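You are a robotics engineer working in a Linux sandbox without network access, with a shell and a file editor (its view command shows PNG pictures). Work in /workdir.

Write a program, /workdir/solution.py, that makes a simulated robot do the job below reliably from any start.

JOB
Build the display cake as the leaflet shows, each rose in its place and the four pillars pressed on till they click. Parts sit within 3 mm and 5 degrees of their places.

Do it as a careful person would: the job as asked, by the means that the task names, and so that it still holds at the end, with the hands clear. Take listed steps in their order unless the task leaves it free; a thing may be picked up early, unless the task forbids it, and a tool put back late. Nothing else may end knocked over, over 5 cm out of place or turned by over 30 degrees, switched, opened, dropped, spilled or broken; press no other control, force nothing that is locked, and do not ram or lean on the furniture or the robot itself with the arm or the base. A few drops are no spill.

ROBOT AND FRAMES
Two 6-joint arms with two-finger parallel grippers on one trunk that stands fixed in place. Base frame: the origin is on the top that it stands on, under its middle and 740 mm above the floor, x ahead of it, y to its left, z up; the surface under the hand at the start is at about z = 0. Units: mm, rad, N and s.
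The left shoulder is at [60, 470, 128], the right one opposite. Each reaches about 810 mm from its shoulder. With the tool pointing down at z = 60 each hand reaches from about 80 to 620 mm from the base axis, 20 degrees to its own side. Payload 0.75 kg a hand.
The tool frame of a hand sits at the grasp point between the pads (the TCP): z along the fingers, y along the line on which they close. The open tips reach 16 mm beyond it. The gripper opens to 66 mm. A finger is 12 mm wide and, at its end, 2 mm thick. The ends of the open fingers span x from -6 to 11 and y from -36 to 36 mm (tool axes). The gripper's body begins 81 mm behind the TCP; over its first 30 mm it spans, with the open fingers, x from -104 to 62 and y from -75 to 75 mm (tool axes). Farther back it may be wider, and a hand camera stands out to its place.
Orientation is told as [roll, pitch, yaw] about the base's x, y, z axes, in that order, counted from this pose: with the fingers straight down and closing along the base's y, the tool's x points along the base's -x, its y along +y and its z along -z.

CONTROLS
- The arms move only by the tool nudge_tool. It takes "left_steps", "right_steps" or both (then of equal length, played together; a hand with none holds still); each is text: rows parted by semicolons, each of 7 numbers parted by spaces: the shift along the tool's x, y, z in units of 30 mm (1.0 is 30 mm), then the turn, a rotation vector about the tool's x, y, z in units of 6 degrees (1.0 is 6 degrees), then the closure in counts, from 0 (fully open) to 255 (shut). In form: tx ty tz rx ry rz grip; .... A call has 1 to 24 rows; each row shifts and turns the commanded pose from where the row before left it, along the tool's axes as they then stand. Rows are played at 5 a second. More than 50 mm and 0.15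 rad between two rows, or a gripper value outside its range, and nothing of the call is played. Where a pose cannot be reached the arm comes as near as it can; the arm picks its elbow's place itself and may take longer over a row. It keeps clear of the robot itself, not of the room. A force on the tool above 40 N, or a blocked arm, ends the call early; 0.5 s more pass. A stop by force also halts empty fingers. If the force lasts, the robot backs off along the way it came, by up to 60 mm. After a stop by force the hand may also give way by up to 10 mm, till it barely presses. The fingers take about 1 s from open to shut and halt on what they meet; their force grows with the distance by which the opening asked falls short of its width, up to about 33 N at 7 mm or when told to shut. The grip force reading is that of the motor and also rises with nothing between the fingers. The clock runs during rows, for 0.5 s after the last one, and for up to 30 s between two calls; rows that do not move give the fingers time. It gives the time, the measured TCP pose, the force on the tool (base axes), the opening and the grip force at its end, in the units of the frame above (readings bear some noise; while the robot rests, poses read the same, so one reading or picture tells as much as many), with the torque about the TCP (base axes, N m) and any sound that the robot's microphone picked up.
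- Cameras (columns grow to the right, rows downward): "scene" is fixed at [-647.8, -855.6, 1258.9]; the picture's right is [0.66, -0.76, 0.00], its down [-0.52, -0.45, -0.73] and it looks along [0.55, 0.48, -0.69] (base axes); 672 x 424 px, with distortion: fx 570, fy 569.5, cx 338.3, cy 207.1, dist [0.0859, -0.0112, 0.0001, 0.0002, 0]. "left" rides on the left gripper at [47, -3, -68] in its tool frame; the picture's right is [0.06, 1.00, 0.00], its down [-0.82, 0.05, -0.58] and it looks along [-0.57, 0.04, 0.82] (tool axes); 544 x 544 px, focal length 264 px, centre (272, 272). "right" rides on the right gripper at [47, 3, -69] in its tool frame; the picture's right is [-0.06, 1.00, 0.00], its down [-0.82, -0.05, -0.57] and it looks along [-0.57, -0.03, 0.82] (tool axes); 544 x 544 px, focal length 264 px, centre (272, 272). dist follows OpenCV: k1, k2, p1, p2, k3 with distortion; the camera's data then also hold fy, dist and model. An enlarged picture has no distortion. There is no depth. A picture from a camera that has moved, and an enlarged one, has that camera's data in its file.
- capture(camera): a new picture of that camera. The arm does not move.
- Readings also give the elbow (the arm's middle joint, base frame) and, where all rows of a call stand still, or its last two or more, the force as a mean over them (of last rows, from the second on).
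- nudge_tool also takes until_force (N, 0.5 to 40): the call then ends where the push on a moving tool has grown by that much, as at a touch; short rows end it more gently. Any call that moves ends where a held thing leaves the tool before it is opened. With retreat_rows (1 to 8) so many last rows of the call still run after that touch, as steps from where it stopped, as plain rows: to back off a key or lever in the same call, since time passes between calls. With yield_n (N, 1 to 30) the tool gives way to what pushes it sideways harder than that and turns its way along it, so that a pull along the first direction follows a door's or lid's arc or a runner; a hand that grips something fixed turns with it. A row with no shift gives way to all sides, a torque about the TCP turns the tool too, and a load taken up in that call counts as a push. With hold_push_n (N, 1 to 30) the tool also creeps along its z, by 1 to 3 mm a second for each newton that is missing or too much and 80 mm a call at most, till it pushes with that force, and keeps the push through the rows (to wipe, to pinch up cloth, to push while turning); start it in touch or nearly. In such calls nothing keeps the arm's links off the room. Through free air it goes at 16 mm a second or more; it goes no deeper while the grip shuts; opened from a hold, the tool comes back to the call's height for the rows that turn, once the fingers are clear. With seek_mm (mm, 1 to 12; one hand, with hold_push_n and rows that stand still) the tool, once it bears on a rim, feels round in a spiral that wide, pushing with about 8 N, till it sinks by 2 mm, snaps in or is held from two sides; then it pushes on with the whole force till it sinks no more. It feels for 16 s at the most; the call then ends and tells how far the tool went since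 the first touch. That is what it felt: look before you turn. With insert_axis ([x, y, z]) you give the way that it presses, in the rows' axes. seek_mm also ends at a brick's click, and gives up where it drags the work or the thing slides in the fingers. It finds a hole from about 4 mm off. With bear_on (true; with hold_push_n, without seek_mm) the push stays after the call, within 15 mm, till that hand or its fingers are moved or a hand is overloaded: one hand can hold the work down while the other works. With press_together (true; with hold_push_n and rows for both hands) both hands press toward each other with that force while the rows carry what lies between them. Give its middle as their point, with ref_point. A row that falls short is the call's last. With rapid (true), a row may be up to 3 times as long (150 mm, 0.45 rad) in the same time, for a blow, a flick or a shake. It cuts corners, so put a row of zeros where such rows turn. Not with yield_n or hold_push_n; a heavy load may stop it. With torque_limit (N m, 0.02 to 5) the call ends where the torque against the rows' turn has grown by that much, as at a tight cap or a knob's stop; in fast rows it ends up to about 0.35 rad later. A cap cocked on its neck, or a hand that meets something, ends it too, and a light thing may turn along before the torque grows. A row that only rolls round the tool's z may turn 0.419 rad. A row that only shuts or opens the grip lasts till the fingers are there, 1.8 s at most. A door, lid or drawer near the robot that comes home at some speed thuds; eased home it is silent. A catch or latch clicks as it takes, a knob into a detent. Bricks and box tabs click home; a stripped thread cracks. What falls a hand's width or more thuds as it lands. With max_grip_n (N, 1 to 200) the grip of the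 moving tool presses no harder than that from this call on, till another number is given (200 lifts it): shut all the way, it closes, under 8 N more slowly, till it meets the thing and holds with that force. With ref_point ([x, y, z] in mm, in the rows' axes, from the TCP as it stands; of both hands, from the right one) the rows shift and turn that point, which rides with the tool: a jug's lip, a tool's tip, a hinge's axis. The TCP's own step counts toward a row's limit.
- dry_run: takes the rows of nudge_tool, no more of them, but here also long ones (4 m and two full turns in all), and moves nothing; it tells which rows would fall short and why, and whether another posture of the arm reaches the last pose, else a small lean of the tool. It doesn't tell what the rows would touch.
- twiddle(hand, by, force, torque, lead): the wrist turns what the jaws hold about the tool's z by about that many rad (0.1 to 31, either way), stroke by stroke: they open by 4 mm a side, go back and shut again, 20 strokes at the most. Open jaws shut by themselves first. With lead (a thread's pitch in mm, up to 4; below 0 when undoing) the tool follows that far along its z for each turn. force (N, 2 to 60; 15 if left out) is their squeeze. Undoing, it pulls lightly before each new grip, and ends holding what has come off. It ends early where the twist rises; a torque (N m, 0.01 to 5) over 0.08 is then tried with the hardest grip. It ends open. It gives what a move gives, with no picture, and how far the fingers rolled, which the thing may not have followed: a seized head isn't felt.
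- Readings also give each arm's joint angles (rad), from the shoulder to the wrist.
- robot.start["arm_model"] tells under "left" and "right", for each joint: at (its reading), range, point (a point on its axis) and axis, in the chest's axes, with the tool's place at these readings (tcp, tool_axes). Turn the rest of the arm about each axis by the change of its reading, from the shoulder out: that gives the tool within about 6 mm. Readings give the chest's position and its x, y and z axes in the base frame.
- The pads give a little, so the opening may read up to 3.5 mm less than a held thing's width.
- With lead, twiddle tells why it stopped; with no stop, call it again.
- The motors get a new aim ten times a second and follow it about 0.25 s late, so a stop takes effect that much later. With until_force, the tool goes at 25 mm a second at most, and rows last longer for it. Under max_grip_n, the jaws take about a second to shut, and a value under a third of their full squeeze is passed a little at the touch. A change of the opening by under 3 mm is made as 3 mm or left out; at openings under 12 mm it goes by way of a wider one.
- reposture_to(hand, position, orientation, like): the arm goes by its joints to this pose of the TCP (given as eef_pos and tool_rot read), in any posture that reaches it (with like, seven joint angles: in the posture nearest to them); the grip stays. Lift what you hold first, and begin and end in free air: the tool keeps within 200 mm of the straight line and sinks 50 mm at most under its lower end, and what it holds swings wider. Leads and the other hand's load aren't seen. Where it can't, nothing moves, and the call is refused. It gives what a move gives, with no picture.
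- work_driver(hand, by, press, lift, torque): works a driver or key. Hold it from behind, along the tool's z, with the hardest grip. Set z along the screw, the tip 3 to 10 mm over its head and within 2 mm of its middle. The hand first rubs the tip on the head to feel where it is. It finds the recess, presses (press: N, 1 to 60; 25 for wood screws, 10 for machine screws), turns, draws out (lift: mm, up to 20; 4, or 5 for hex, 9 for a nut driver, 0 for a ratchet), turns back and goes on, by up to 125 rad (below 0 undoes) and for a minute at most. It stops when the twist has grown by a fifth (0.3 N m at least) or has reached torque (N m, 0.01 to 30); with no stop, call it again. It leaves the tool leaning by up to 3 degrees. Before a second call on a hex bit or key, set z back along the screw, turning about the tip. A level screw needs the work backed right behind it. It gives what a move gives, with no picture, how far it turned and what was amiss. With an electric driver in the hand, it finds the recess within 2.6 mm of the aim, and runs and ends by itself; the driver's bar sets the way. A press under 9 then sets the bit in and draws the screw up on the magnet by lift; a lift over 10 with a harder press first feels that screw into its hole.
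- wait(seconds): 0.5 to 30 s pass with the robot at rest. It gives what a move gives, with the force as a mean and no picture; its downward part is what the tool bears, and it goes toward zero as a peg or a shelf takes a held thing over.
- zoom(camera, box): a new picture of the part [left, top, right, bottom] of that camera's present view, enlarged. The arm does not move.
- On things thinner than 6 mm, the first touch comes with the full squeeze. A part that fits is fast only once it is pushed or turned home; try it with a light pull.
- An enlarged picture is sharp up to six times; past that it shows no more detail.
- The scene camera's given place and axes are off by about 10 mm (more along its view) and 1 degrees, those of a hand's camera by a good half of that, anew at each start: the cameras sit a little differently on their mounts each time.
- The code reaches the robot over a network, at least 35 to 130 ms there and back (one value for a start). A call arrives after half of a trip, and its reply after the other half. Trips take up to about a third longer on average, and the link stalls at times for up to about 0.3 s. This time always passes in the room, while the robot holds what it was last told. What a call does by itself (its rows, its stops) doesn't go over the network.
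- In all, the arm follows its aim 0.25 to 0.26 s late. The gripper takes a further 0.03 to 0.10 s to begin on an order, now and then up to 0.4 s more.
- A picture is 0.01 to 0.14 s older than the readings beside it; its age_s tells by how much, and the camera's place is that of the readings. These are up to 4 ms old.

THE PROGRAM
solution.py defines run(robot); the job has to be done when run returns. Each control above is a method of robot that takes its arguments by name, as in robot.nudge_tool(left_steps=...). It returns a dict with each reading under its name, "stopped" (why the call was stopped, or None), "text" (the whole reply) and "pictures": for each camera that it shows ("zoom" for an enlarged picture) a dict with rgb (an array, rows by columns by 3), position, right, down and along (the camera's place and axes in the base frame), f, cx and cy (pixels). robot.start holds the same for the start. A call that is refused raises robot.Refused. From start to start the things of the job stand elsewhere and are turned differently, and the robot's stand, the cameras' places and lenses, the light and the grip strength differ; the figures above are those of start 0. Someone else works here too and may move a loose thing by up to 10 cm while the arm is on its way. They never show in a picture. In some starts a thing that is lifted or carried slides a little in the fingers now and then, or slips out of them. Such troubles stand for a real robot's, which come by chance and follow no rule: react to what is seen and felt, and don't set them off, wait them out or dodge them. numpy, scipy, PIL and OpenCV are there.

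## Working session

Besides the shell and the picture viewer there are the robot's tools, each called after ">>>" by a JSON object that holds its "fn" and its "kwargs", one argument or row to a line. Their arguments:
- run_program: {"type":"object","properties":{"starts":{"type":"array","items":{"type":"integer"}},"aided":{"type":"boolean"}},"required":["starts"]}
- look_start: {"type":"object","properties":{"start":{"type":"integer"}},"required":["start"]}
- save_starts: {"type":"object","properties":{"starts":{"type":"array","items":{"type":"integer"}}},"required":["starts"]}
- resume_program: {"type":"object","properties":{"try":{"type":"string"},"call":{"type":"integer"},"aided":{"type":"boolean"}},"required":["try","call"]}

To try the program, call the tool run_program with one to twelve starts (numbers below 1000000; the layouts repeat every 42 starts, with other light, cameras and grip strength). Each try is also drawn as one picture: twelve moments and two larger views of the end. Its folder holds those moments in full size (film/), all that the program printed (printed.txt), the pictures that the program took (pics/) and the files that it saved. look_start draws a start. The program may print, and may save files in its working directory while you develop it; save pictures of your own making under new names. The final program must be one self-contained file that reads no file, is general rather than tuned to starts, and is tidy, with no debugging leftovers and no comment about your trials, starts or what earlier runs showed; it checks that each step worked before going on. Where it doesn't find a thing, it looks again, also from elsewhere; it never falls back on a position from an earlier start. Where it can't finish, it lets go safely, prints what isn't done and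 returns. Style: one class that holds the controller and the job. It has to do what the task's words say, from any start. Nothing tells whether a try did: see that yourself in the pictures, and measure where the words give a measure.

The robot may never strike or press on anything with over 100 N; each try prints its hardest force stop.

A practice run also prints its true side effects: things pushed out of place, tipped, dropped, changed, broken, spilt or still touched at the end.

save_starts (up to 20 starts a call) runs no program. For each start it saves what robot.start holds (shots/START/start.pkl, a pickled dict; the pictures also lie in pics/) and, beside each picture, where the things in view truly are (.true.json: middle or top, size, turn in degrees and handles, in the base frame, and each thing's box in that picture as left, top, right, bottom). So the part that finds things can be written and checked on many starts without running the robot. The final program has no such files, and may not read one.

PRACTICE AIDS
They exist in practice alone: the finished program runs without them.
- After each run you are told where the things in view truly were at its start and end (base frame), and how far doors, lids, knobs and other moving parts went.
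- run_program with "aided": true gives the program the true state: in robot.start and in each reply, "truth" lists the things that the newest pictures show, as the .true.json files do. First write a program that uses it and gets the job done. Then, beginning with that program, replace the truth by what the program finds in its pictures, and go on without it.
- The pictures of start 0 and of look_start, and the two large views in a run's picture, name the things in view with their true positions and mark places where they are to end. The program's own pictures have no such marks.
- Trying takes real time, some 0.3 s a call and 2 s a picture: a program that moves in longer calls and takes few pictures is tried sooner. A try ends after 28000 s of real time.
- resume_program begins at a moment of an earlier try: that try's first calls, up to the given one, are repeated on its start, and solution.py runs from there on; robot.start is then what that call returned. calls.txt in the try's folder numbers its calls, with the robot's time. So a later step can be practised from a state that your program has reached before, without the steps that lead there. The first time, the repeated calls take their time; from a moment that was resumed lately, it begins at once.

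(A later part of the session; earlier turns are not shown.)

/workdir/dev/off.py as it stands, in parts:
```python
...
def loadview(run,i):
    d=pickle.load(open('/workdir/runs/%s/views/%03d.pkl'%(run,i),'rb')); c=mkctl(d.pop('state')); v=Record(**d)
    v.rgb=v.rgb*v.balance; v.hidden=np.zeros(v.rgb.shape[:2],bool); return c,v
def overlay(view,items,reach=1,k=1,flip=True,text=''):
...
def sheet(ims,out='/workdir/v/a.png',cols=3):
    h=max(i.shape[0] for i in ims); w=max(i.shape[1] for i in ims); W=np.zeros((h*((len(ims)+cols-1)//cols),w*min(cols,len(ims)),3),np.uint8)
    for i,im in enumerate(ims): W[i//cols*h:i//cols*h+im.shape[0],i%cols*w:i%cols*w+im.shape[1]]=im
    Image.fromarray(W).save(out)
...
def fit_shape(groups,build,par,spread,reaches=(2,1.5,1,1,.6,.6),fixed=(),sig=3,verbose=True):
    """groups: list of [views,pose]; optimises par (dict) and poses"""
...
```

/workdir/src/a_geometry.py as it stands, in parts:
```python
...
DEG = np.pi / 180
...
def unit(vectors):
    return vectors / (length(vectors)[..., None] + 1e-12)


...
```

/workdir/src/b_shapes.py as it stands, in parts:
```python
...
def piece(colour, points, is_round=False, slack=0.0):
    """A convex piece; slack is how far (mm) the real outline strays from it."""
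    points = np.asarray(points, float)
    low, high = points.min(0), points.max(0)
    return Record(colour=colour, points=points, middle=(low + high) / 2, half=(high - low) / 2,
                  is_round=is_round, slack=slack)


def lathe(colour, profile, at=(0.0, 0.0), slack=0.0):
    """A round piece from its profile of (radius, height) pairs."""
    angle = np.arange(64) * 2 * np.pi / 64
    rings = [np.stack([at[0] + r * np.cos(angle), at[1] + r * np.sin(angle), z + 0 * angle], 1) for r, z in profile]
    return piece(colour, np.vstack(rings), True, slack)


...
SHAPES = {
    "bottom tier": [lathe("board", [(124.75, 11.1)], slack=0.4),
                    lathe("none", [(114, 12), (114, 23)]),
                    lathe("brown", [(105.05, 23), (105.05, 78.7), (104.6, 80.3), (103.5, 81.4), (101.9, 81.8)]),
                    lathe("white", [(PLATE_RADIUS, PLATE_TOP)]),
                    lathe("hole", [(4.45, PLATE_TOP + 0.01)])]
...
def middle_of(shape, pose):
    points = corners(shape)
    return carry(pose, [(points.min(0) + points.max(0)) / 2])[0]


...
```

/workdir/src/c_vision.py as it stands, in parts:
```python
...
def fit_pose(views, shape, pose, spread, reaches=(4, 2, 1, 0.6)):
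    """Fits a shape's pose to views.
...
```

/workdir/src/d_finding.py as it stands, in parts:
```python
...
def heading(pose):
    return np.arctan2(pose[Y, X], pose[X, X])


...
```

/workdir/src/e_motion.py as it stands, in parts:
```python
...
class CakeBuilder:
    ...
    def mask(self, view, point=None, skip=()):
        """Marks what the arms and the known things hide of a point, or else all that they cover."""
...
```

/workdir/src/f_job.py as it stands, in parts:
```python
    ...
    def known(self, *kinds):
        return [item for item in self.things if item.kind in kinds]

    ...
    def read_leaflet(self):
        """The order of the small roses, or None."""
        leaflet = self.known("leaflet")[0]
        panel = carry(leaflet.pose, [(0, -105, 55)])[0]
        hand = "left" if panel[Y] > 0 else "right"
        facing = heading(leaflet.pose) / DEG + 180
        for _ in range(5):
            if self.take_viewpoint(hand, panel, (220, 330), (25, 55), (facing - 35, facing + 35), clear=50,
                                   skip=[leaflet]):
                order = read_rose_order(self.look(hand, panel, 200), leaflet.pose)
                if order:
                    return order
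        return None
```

View /workdir/v/a.png

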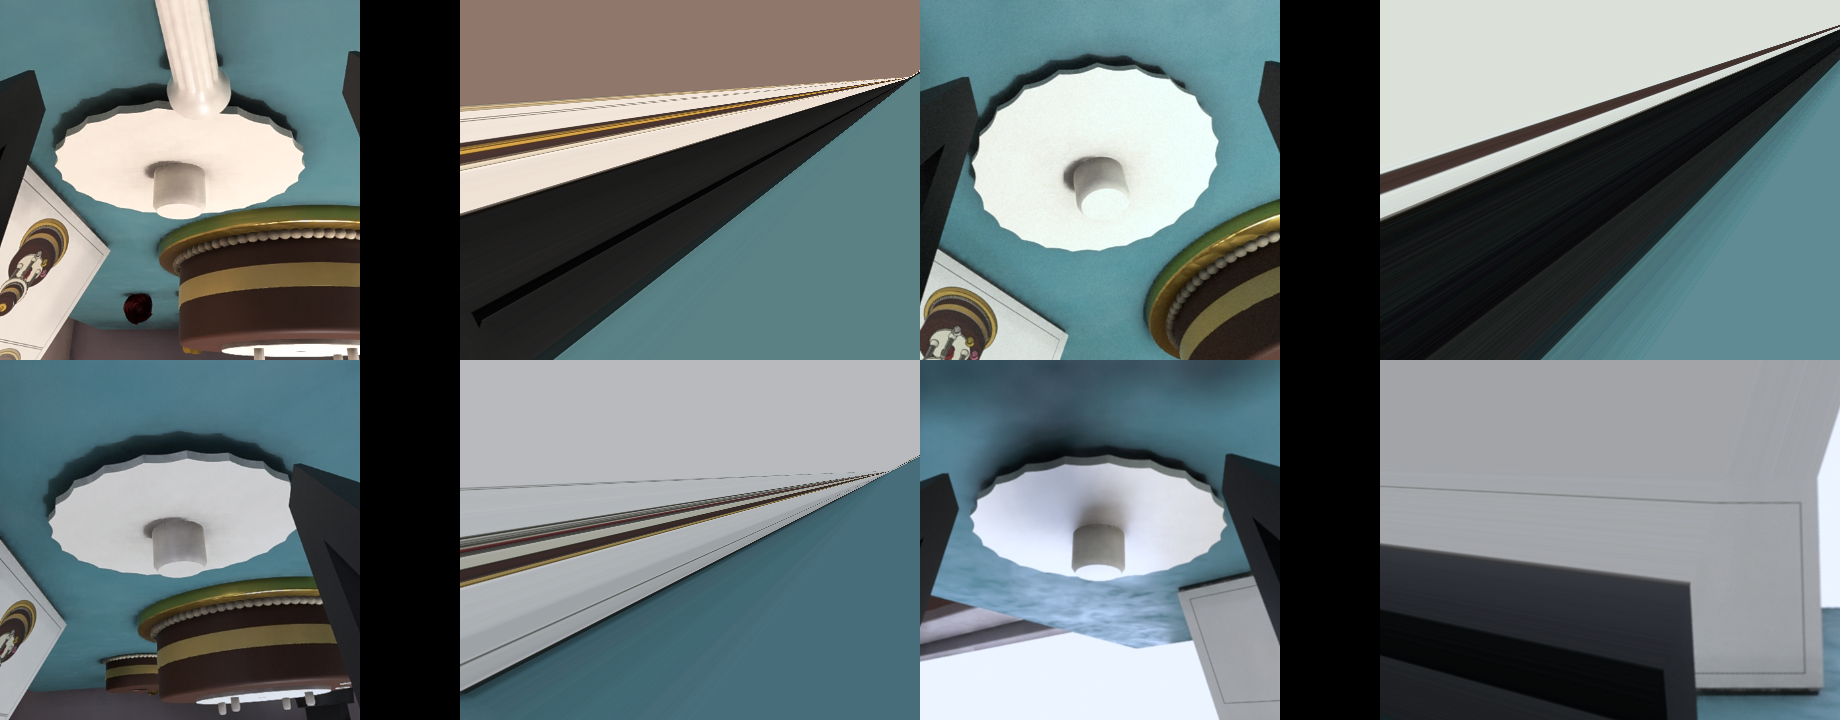

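```bash
cd /workdir && sed -i 's/facing = heading(leaflet.pose) \/ DEG + 180/facing = heading(leaflet.pose) \/ DEG/' src/f_job.py && cat > dev/t11.py <<'E'
exec(open('/workdir/dev/off.py').read())
kinds=sys.argv[1].split(','); ims=[]
for k in (0,2,5,13):
    run='013_start%d'%k
    for kind,pose,i in pickle.load(open('/workdir/runs/%s/shots.pkl'%run,'rb')):
        if kind in kinds:
            c,v=loadview(run,i)
            el=np.arcsin(unit(v.pose[:3,3]-pose[:3,3])[2])/DEG
            ims.append(overlay(v,[],k=float(sys.argv[2]),text='%d:%d el%.0f'%(k,i,el)))
sheet(ims,cols=int(sys.argv[3]))
E
python dev/t11.py "red rose,pink rose,yellow rose,white rose" 0.42 8
```

```text
(no output)
```

View /workdir/v/a.png

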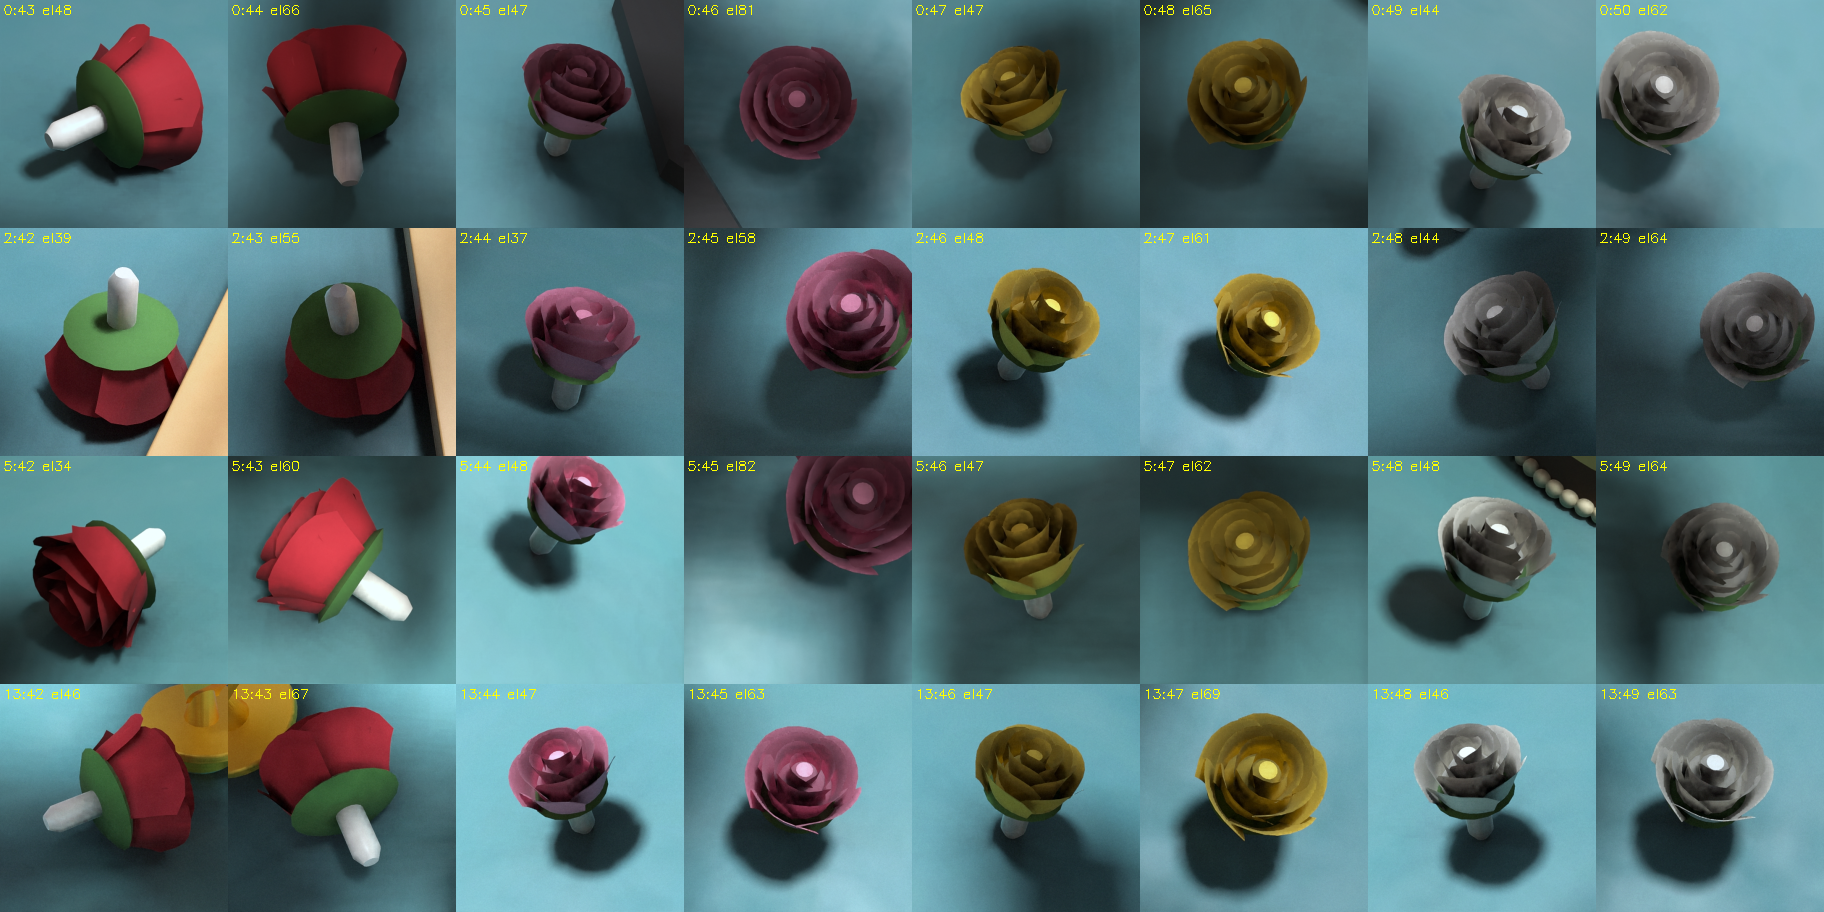

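```bash
cd /workdir && python dev/t11.py "pillar,top tier,topper,upper plate" 0.42 8
```

```text
(no output)
```

View /workdir/v/a.png

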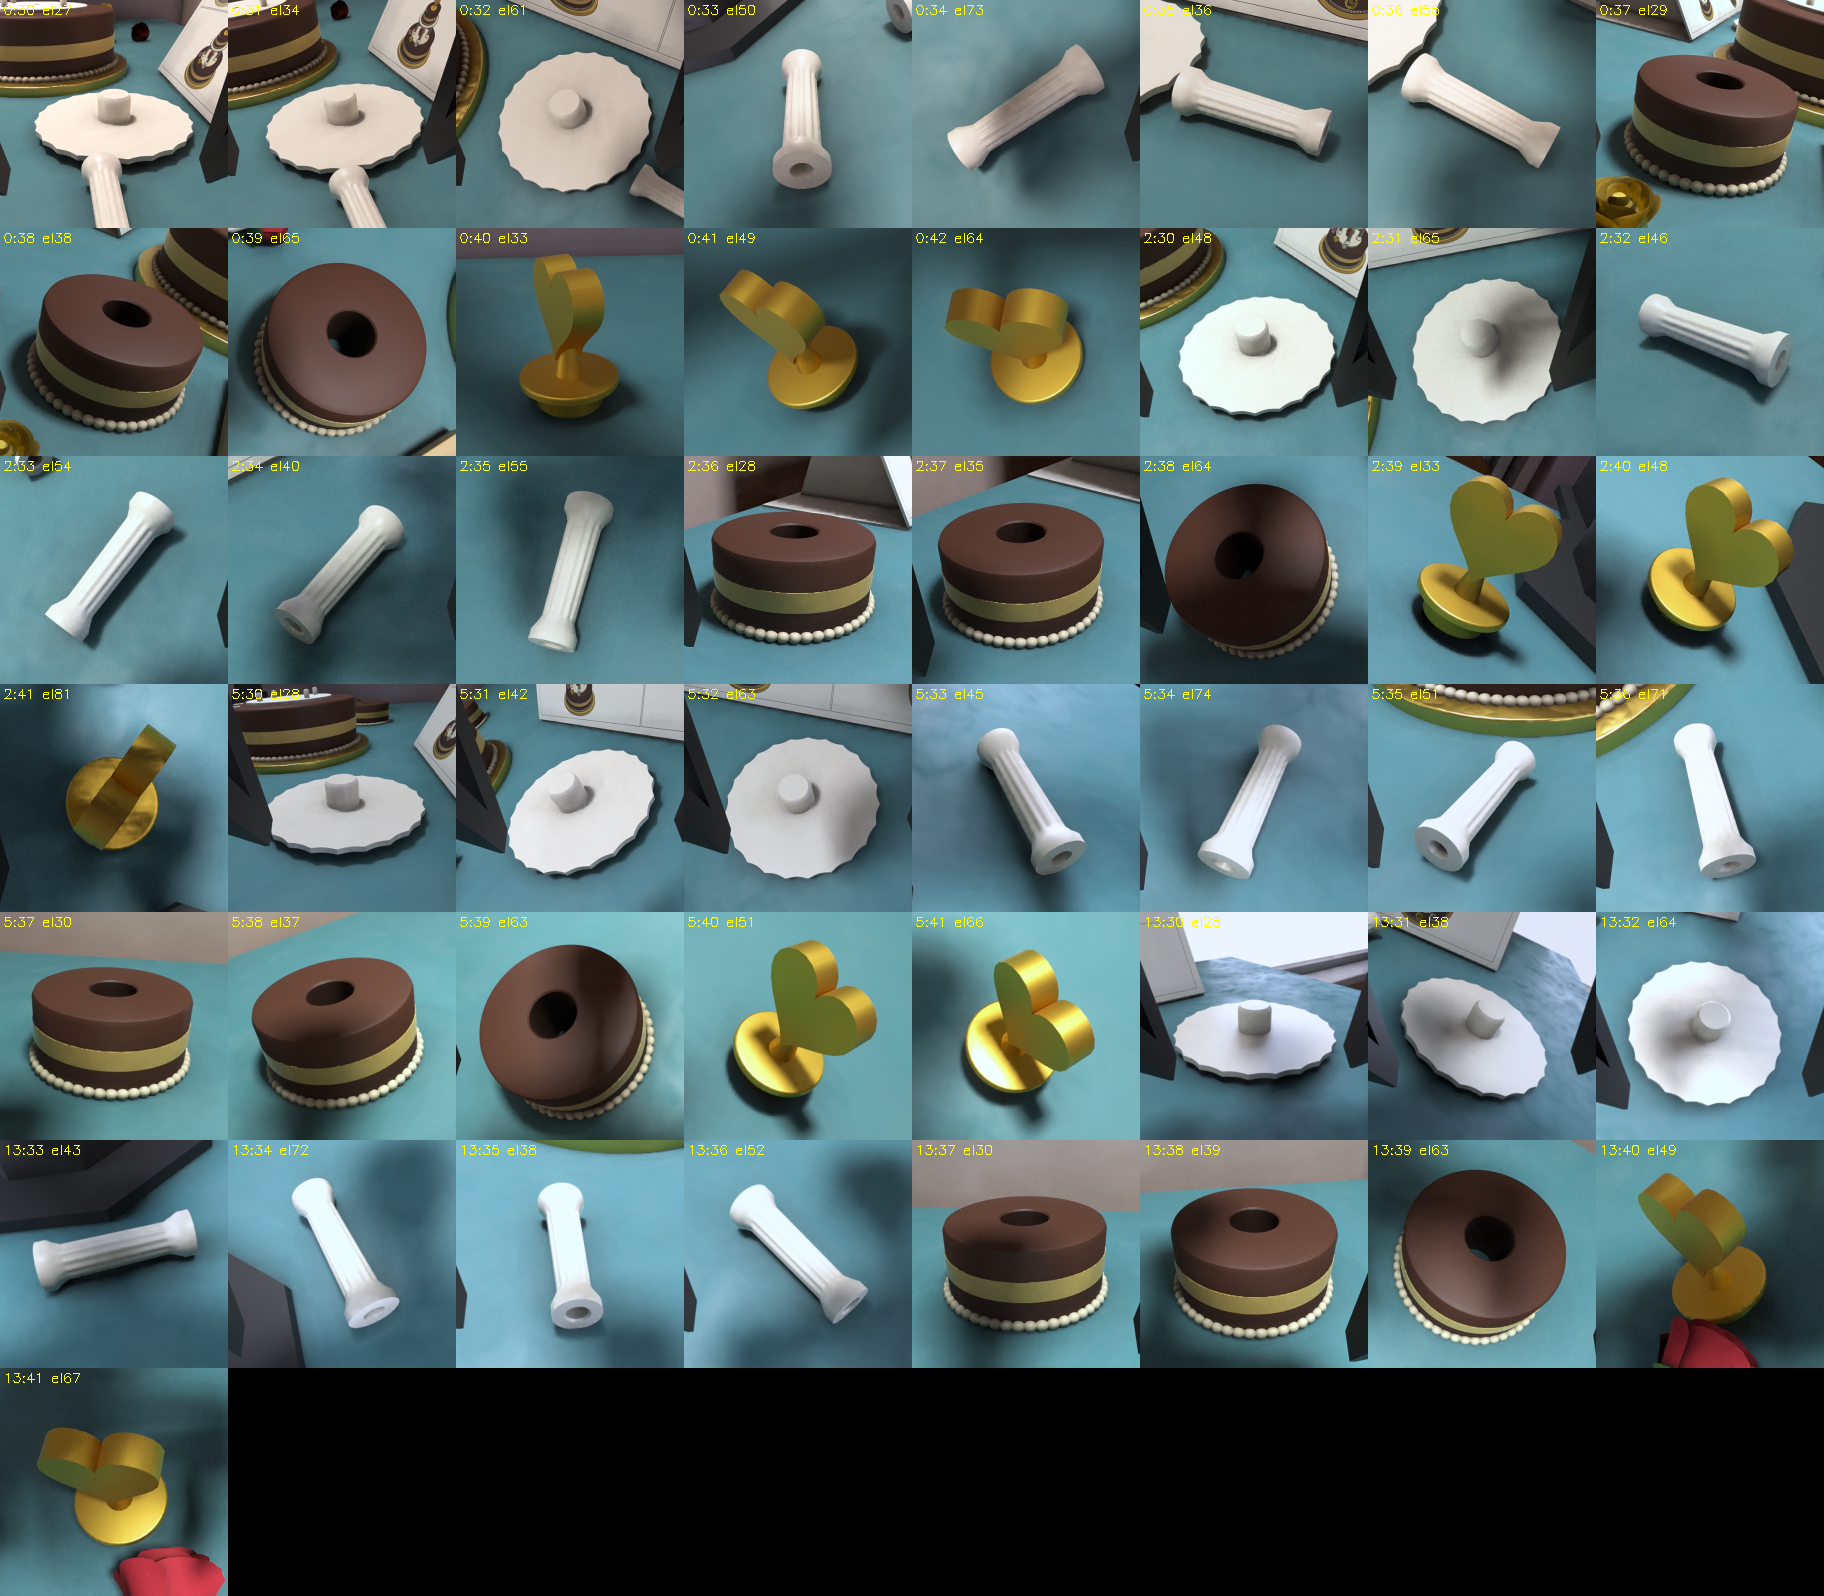

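```bash
cd /workdir && cat > dev/t12.py <<'E'
exec(open('/workdir/dev/off.py').read())
def groups_of(kinds,runs=(0,2,5,13)):
    G=[]
    for k in runs:
        run='013_start%d'%k; last=None
        for kind,pose,i in pickle.load(open('/workdir/runs/%s/shots.pkl'%run,'rb')):
            if kind not in kinds: continue
            c,v=loadview(run,i); me=[t for t in c.things if np.allclose(t.pose,pose)and t.kind==kind]
            c.mask(v,middle_of(SHAPES[kind],pose),skip=me+c.known('unknown')); v.tag='%d:%d'%(k,i)
            if last is None or not np.allclose(last,pose): G.append([[],pose,kind])
            G[-1][0].append(v); last=pose
    return G
if __name__=='__main__':
    G=groups_of(['pillar'])
    for g in G:
        g[1],q=fit_pose(g[0],SHAPES['pillar'],g[1],(10,10,3,.05,.05,.1),(5,3,2,1)); print(q,middle_of(SHAPES['pillar'],g[1]))
    def build(p): return [lathe("white", [(p['r0'], 0), (p['r1'], p['z1']), (p['r2'], p['z2'])]),
               lathe("white", [(p['r2'], p['z2']), (p['r3'], p['z3'])], slack=0.15),
               lathe("white", [(p['r3'], p['z3']), (p['r4'], p['z4']), (p['r5'], p['h'])])]
    par=dict(r0=12,r1=12,z1=5,r2=7.8,z2=15,r3=7.2,z3=64,r4=10.5,z4=70,r5=10.5,h=75)
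    G2=[g[:2] for g in G]
    fit_shape(G2,build,par,(5,5,3,.05,.05,.1),reaches=(2,1.5,1,1,.6,.6,.6,.6))
    for g in G2: print(middle_of(build(par),g[1]),np.arccos(g[1][2,2])/DEG)
    sheet([overlay(v,[(build(par),g[1])],k=1,reach=.6,text=v.tag) for g in G2[:3] for v in g[0]])
E
python dev/t12.py
```

```text
0.646551724137931 [ 242.02 -380.85   12.67]
0.7630853994490359 [ 357.16 -326.79   13.33]
0.7728531855955678 [ 216.36 -375.59   12.88]
0.6694444444444444 [ 398.57 -348.49   13.11]
0.6592797783933518 [ 391.98 -463.83   13.28]
0.7295774647887324 [ 293.14 -252.63   13.46]
0.7202216066481995 [ 124.29 -340.18   13.09]
0.6997167138810199 [ 288.26 -296.72   13.8 ]
r0=12.54(0.03) r1=12.53(0.03) z1=5.04(0.10) r2=9.01(0.07) z2=10.88(0.14) r3=7.47(0.05) z3=63.80(1.33) r4=10.99(0.03) z4=69.93(0.10) r5=11.04(0.02) h=75.19(0.03) | med px 0.50
[ 241.84 -380.84   12.28] 91.29926513972343
[ 358.14 -326.54   12.03] 90.9757401751246
[ 216.17 -375.42   12.25] 91.3436558802579
[ 399.66 -348.89   11.29] 91.39122595260015
[ 392.37 -464.35   12.31] 91.47039979265642
[ 293.33 -251.82   12.21] 91.66057170461727
[ 124.18 -340.23   12.23] 91.22350195652204
[ 288.37 -296.2    12.62] 91.14410696955592
```

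View /workdir/v/a.png

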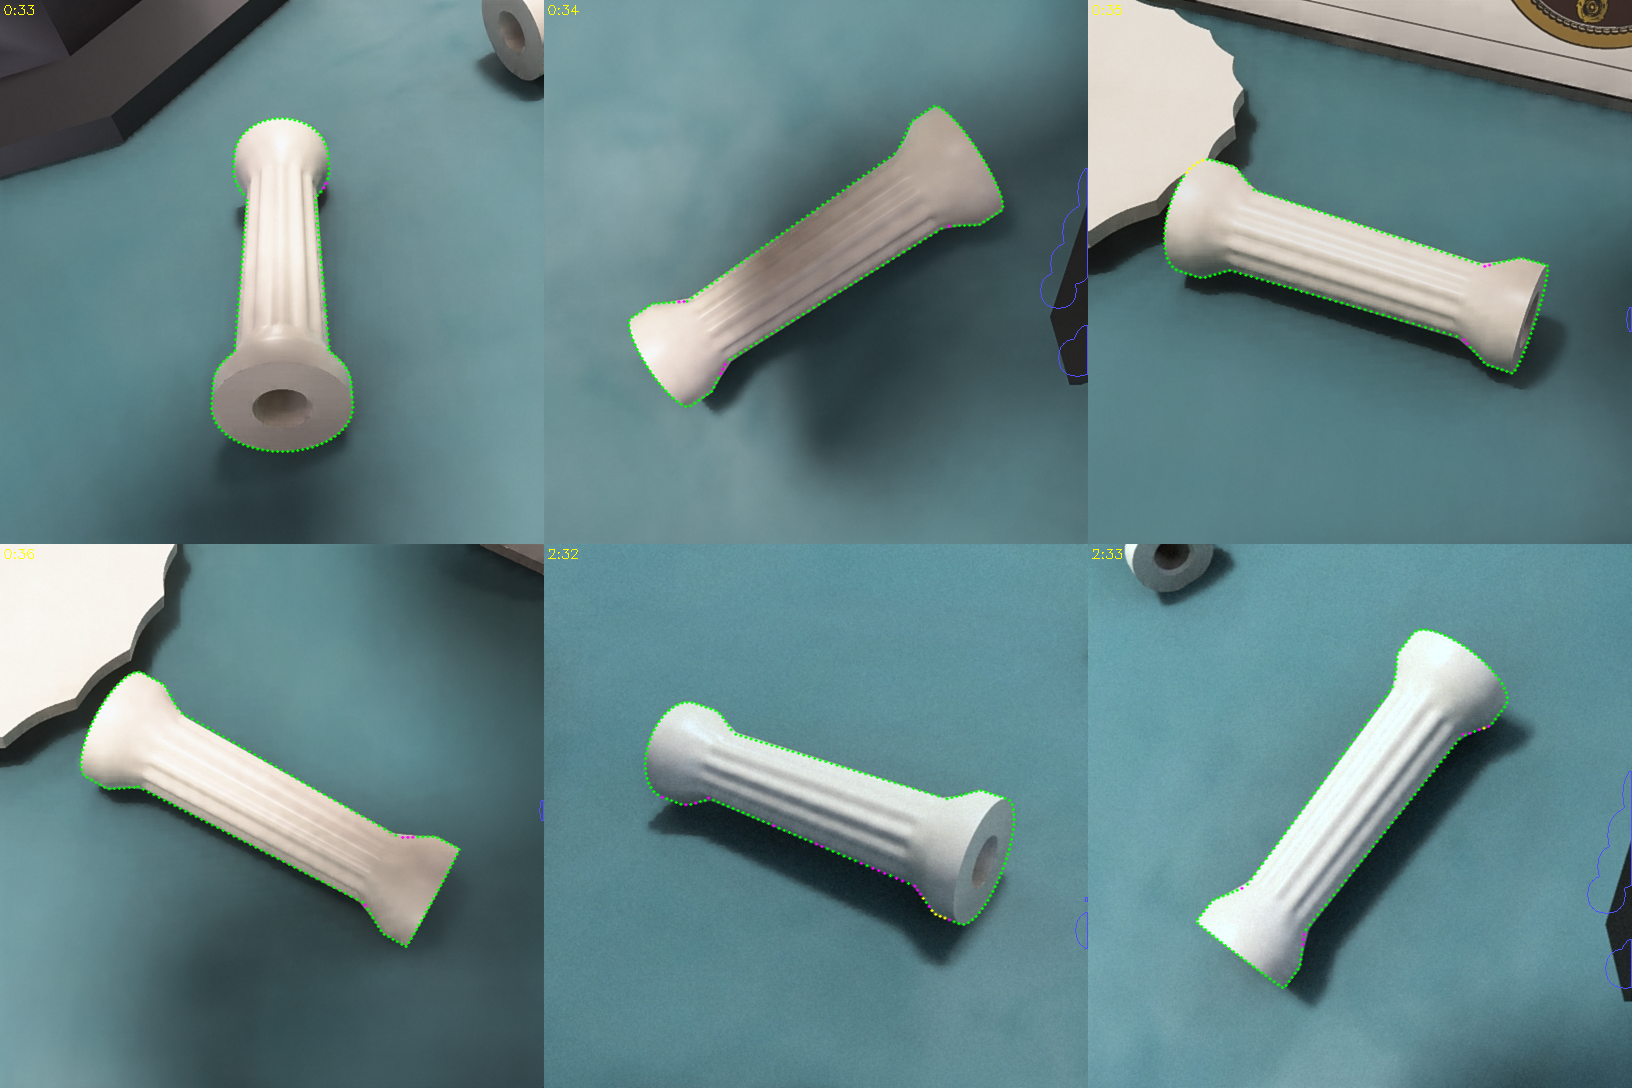

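```bash
cd /workdir && cat > dev/t13.py <<'E'
exec(open('/workdir/dev/t12.py').read().split("if __name__")[0])
ims=[]
def go(kind,build,par,fixed=(),spread=(5,5,1,.01,.01,.1),n=3):
    G=groups_of([kind] if isinstance(kind,str) else kind)
    for g in G: g[1],q=fit_pose(g[0],build(par),g[1],(10,10,1,.02,.02,.1),(5,3,2,1))
    G2=[g[:2] for g in G]
    fit_shape(G2,build,par,spread,reaches=(3,2,1.5,1,1,.6,.6,.6,.6),fixed=fixed)
    for g in G2: print('   ',g[1][:3,3],np.arccos(g[1][2,2])/DEG,heading(g[1])/DEG)
    ims.extend([overlay(v,[(build(par),g[1])],k=1,reach=.6,text=v.tag) for g in G2 for v in g[0]][:n])
go('top tier',lambda p:[lathe("pearl", [(p['p0'], 0), (p['p1'], 3), (p['p0'], p['pz'])], slack=0.6),
                 lathe("brown", [(p['r'], p['pz']), (p['r'], p['g0'])]),
                 lathe("gold", [(p['rg'], p['g0']), (p['rg'], p['g1'])]),
                 lathe("brown", [(p['r'], p['g1']), (p['r'], p['h']-p['c']), (p['r']-.29*p['c'], p['h']-.29*p['c']), (p['r']-p['c'], p['h'])]),
                 lathe("hole", [(p['rh'], p['h'] + 0.01)], slack=0.5)],dict(p0=47.5,p1=49.6,pz=7,r=46,g0=16,g1=29,rg=46.3,h=48,c=3,rh=14),fixed=('h',),spread=(5,5,3,.01,.01,.1))
def heart(p,side):
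    a=np.arange(-50,161,15)*DEG
    o=[(0,p['tip'])]+[(p['cy']+p['cr']*np.cos(t),p['cz']+p['cr']*np.sin(t)) for t in a]+[(0,p['cz'])]
    return piece("gold", [(x, side * y, z) for y, z in o for x in (-p['t'], p['t'])], slack=0.2)
go('topper',lambda p:[lathe("gold", [(p['r0'], 0), (p['r1'], 2), (p['r1'], p['z1'])]),
               lathe("gold", [(p['r2'], p['z1']), (p['r2'], p['z2']),(p['r2']-1,p['z2']+1)]),
               lathe("gold", [(p['r3'], p['z2']+1), (p['r3'], 26)]), heart(p,1), heart(p,-1)],dict(r0=12,r1=13,z1=10,r2=19,z2=13,r3=4,tip=21,cy=11,cz=50.5,cr=11.5,t=6),spread=(5,5,.3,.01,.01,.1),n=6)
sheet(ims)
E
python dev/t13.py
```

```text
p0=50.67(0.07) p1=50.30(0.20) pz=6.09(0.06) r=49.38(0.03) g0=17.24(0.07) g1=30.40(0.07) rg=48.53(0.05) c=2.47(0.12) rh=14.87(0.04) | med px 1.93
    [381.04 211.88  -0.54] 0.657443647076291 -6.210731923909375
    [552.89 178.58   0.69] 0.026770388520674756 20.214952377833956
    [472.16 180.83   0.08] 0.9316608110947142 -9.383659838655975
    [570.97 128.79  -0.45] 0.5665505088058408 3.3423130046898137
r0=13.54(0.07) r1=14.59(0.08) z1=10.47(0.07) r2=20.86(0.01) z2=13.23(0.08) r3=4.00(3.00) tip=21.00(3.00) cy=11.11(0.03) cz=49.90(0.08) cr=11.25(0.04) t=6.09(0.03) | med px 0.65
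    [439.44 400.61   1.54] 0.46087742180249147 25.188900732720217
    [149.06 334.62   1.78] 0.45752401500968937 163.23363103528078
    [128.53 271.74   1.43] 0.652004808869229 16.933516952561277
    [523.69 282.73   1.24] 0.3369083405920404 -15.30031894292488
```

View /workdir/v/a.png

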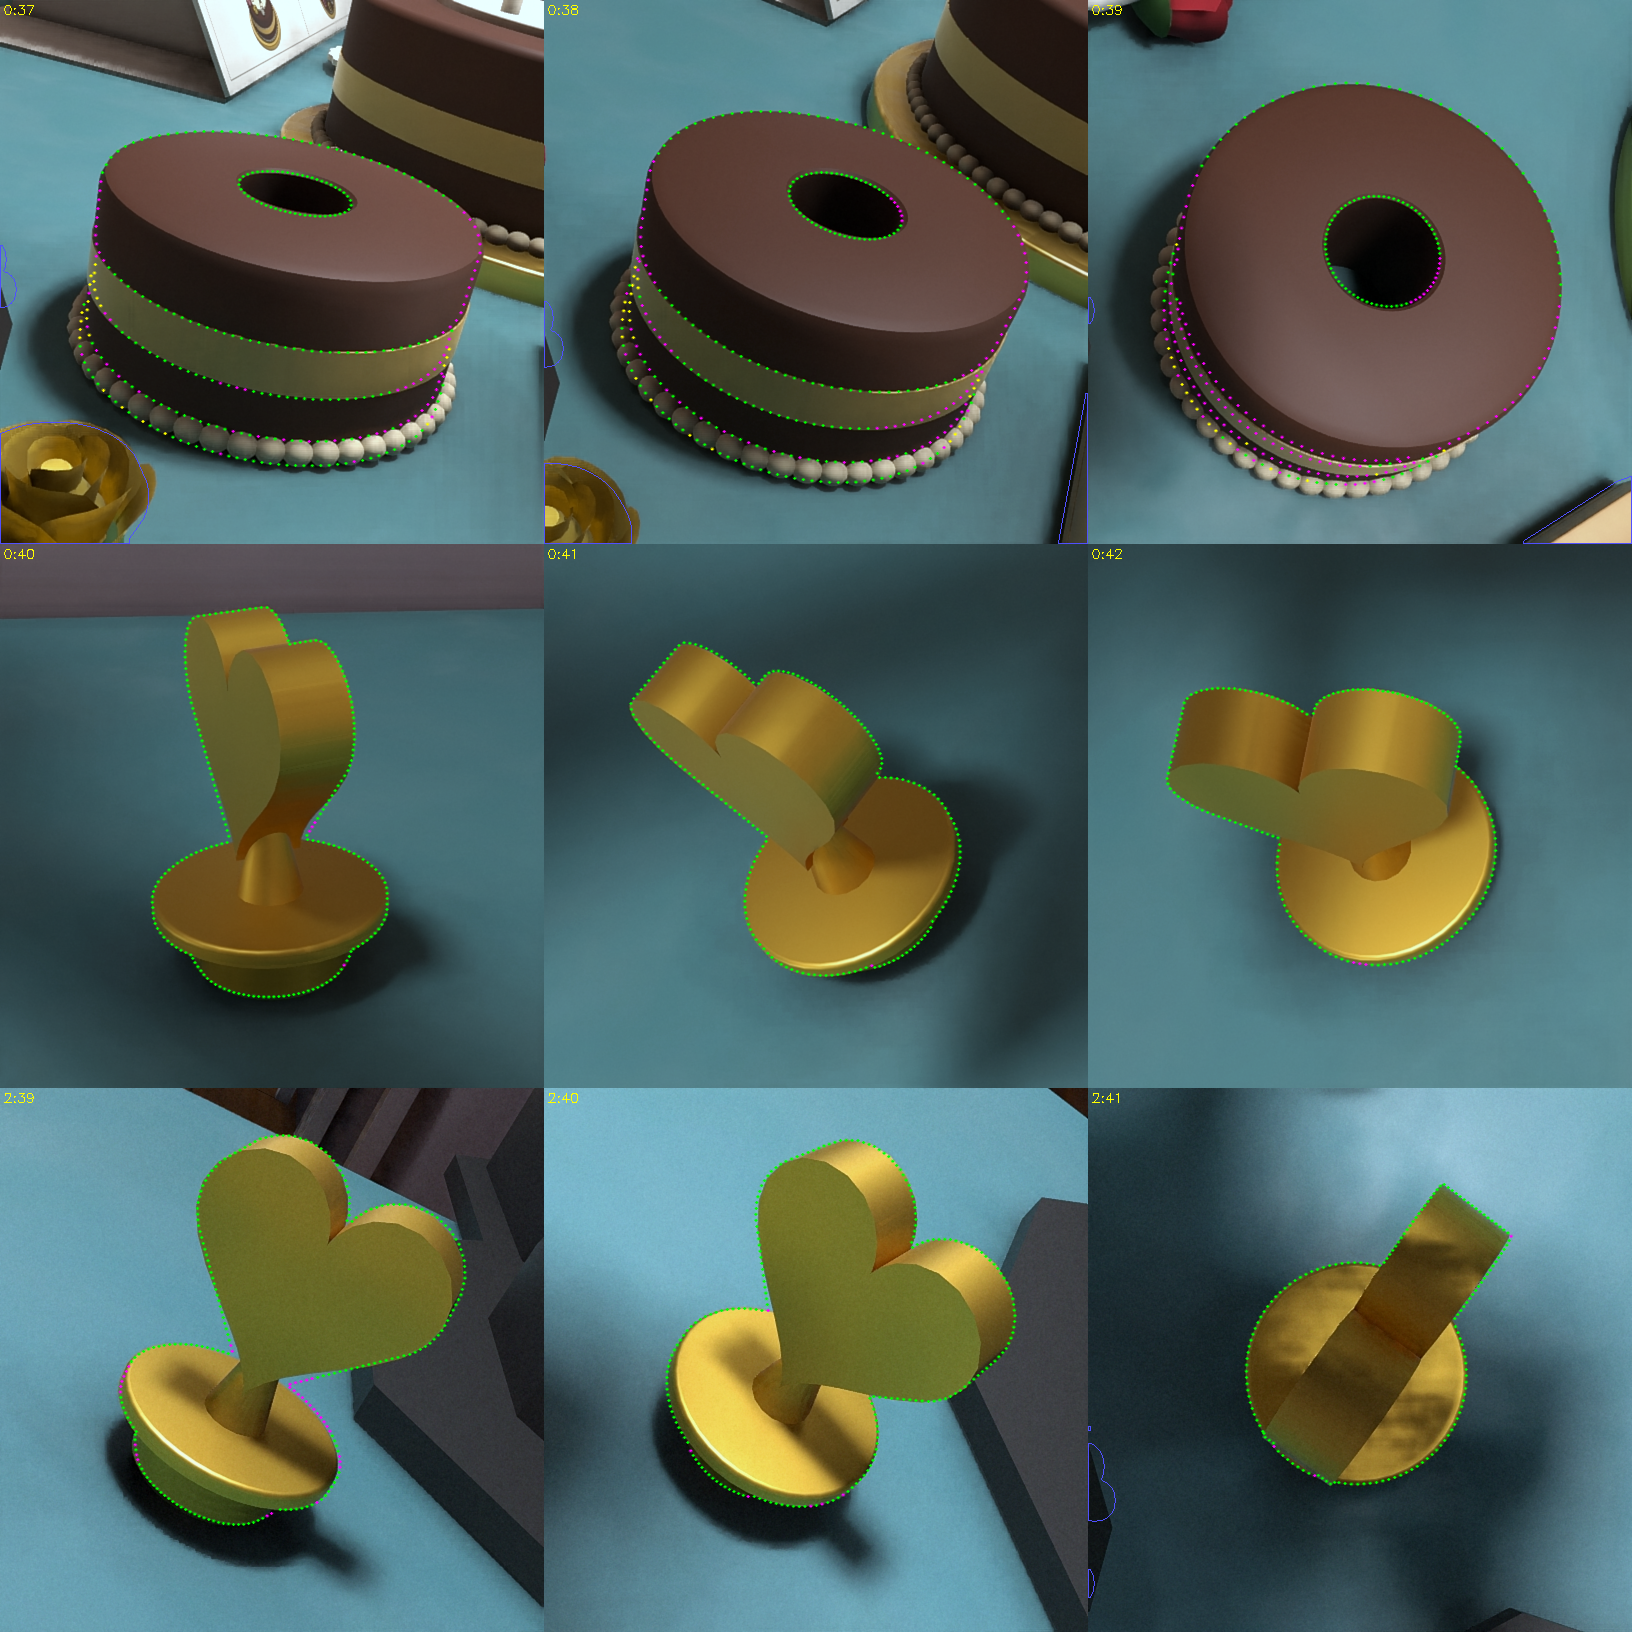

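```bash
cd /workdir && cat > dev/t14.py <<'E'
exec(open('/workdir/dev/t13.py').read().split("go('top tier'")[0])
go('top tier',lambda p:[lathe("pearl", [(p['p1']-3, 0), (p['p1']-.9, .9),(p['p1'], 3), (p['p1']-.9, 5.1), (p['p1']-3, 6)], slack=0.4),
                 lathe("brown", [(p['r'], 6), (p['r'], p['g0'])]),
                 lathe("gold", [(p['rg'], p['g0']), (p['rg'], p['g1'])]),
                 lathe("brown", [(p['r'], p['g1']), (p['r'], p['h']-p['c']), (p['r']-.29*p['c'], p['h']-.29*p['c']), (p['r']-p['c'], p['h'])]),
                 lathe("hole", [(p['rh'], p['h'] + 0.01)], slack=0.5)],dict(p1=53.5,r=50,g0=17,g1=30,rg=50.3,h=48,c=3,rh=15.5),fixed=('h',),spread=(5,5,3,.01,.01,.1))
go('upper plate',lambda p:[lathe("white", [(p['r'], 10), (p['r'], 14)], slack=0.8),
                    lathe("white", [(p['rb'], 14), (p['rb'], 32), (p['rb']-2, 34)])],dict(r=65.8,rb=13),spread=(5,5,3,.01,.01,.1))
def rb(col):
    return lambda p:[lathe("white", [(p['s0'], 0), (p['s1'], p['sz']), (p['s1'], 16)]),
            lathe("green", [(p['g0'],16),(p['g1'],p['gz'])], slack=0.15),
            lathe(col, [(p['r0'],p['gz']),(p['r1'],p['z1']),(p['r2'],p['z2']),(p['r3'],p['h'])], slack=1.2)]
go('red rose',rb('red'),dict(s0=2,s1=4,sz=3,g0=11,g1=15.5,gz=19,r0=13,r1=18.5,z1=33,r2=16,z2=38,r3=7,h=43),fixed=('h',),spread=(5,5,3,.1,.1,.2),n=6)
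sheet(ims)
E
python dev/t14.py
```

```text
p1=53.61(0.04) r=50.01(0.02) g0=18.18(0.04) g1=30.32(0.03) rg=50.39(0.03) c=3.66(0.08) rh=15.00(0.04) | med px 0.76
    [380.5  212.65   0.16] 0.22140560785565513 -9.232216884557644
    [553.49 178.22   0.68] 0.08302803947134461 -2.1171825210439668
    [472.68 181.9    0.34] 0.27360592106462234 15.744338242378161
    [570.52 128.7   -0.07] 0.18983016614231238 2.8392122799745327
r=66.72(0.15) rb=19.25(0.20) | med px 1.11
    [ 376.43 -211.78   -1.31] 0.08262112810196362 3.492661415356734
    [ 416.21 -179.38   -2.05] 0.1383909528680403 9.921554435301896
    [ 436.59 -305.95   -1.44] 0.1670759470859509 -10.606621745745672
    [ 406.8  -472.19   -0.84] 0.32834246953477964 -4.787637024946772
s0=2.21(0.03) s1=4.01(0.01) sz=3.11(0.12) g0=10.78(0.08) g1=15.96(0.04) gz=19.26(0.03) r0=12.88(0.19) r1=20.73(0.14) z1=35.71(0.21) r2=14.01(0.74) z2=40.72(0.42) r3=4.94(1.73) | med px 0.96
    [491.38 242.71  18.67] 90.61313737952038 27.739684370167346
    [370.54 300.    43.96] 179.66295142005606 -176.4992445310234
    [488.6  324.21  20.72] 92.97273774480861 -139.54765297540274
    [454.19 268.    18.53] 90.91576468498917 -99.9222332000496
```

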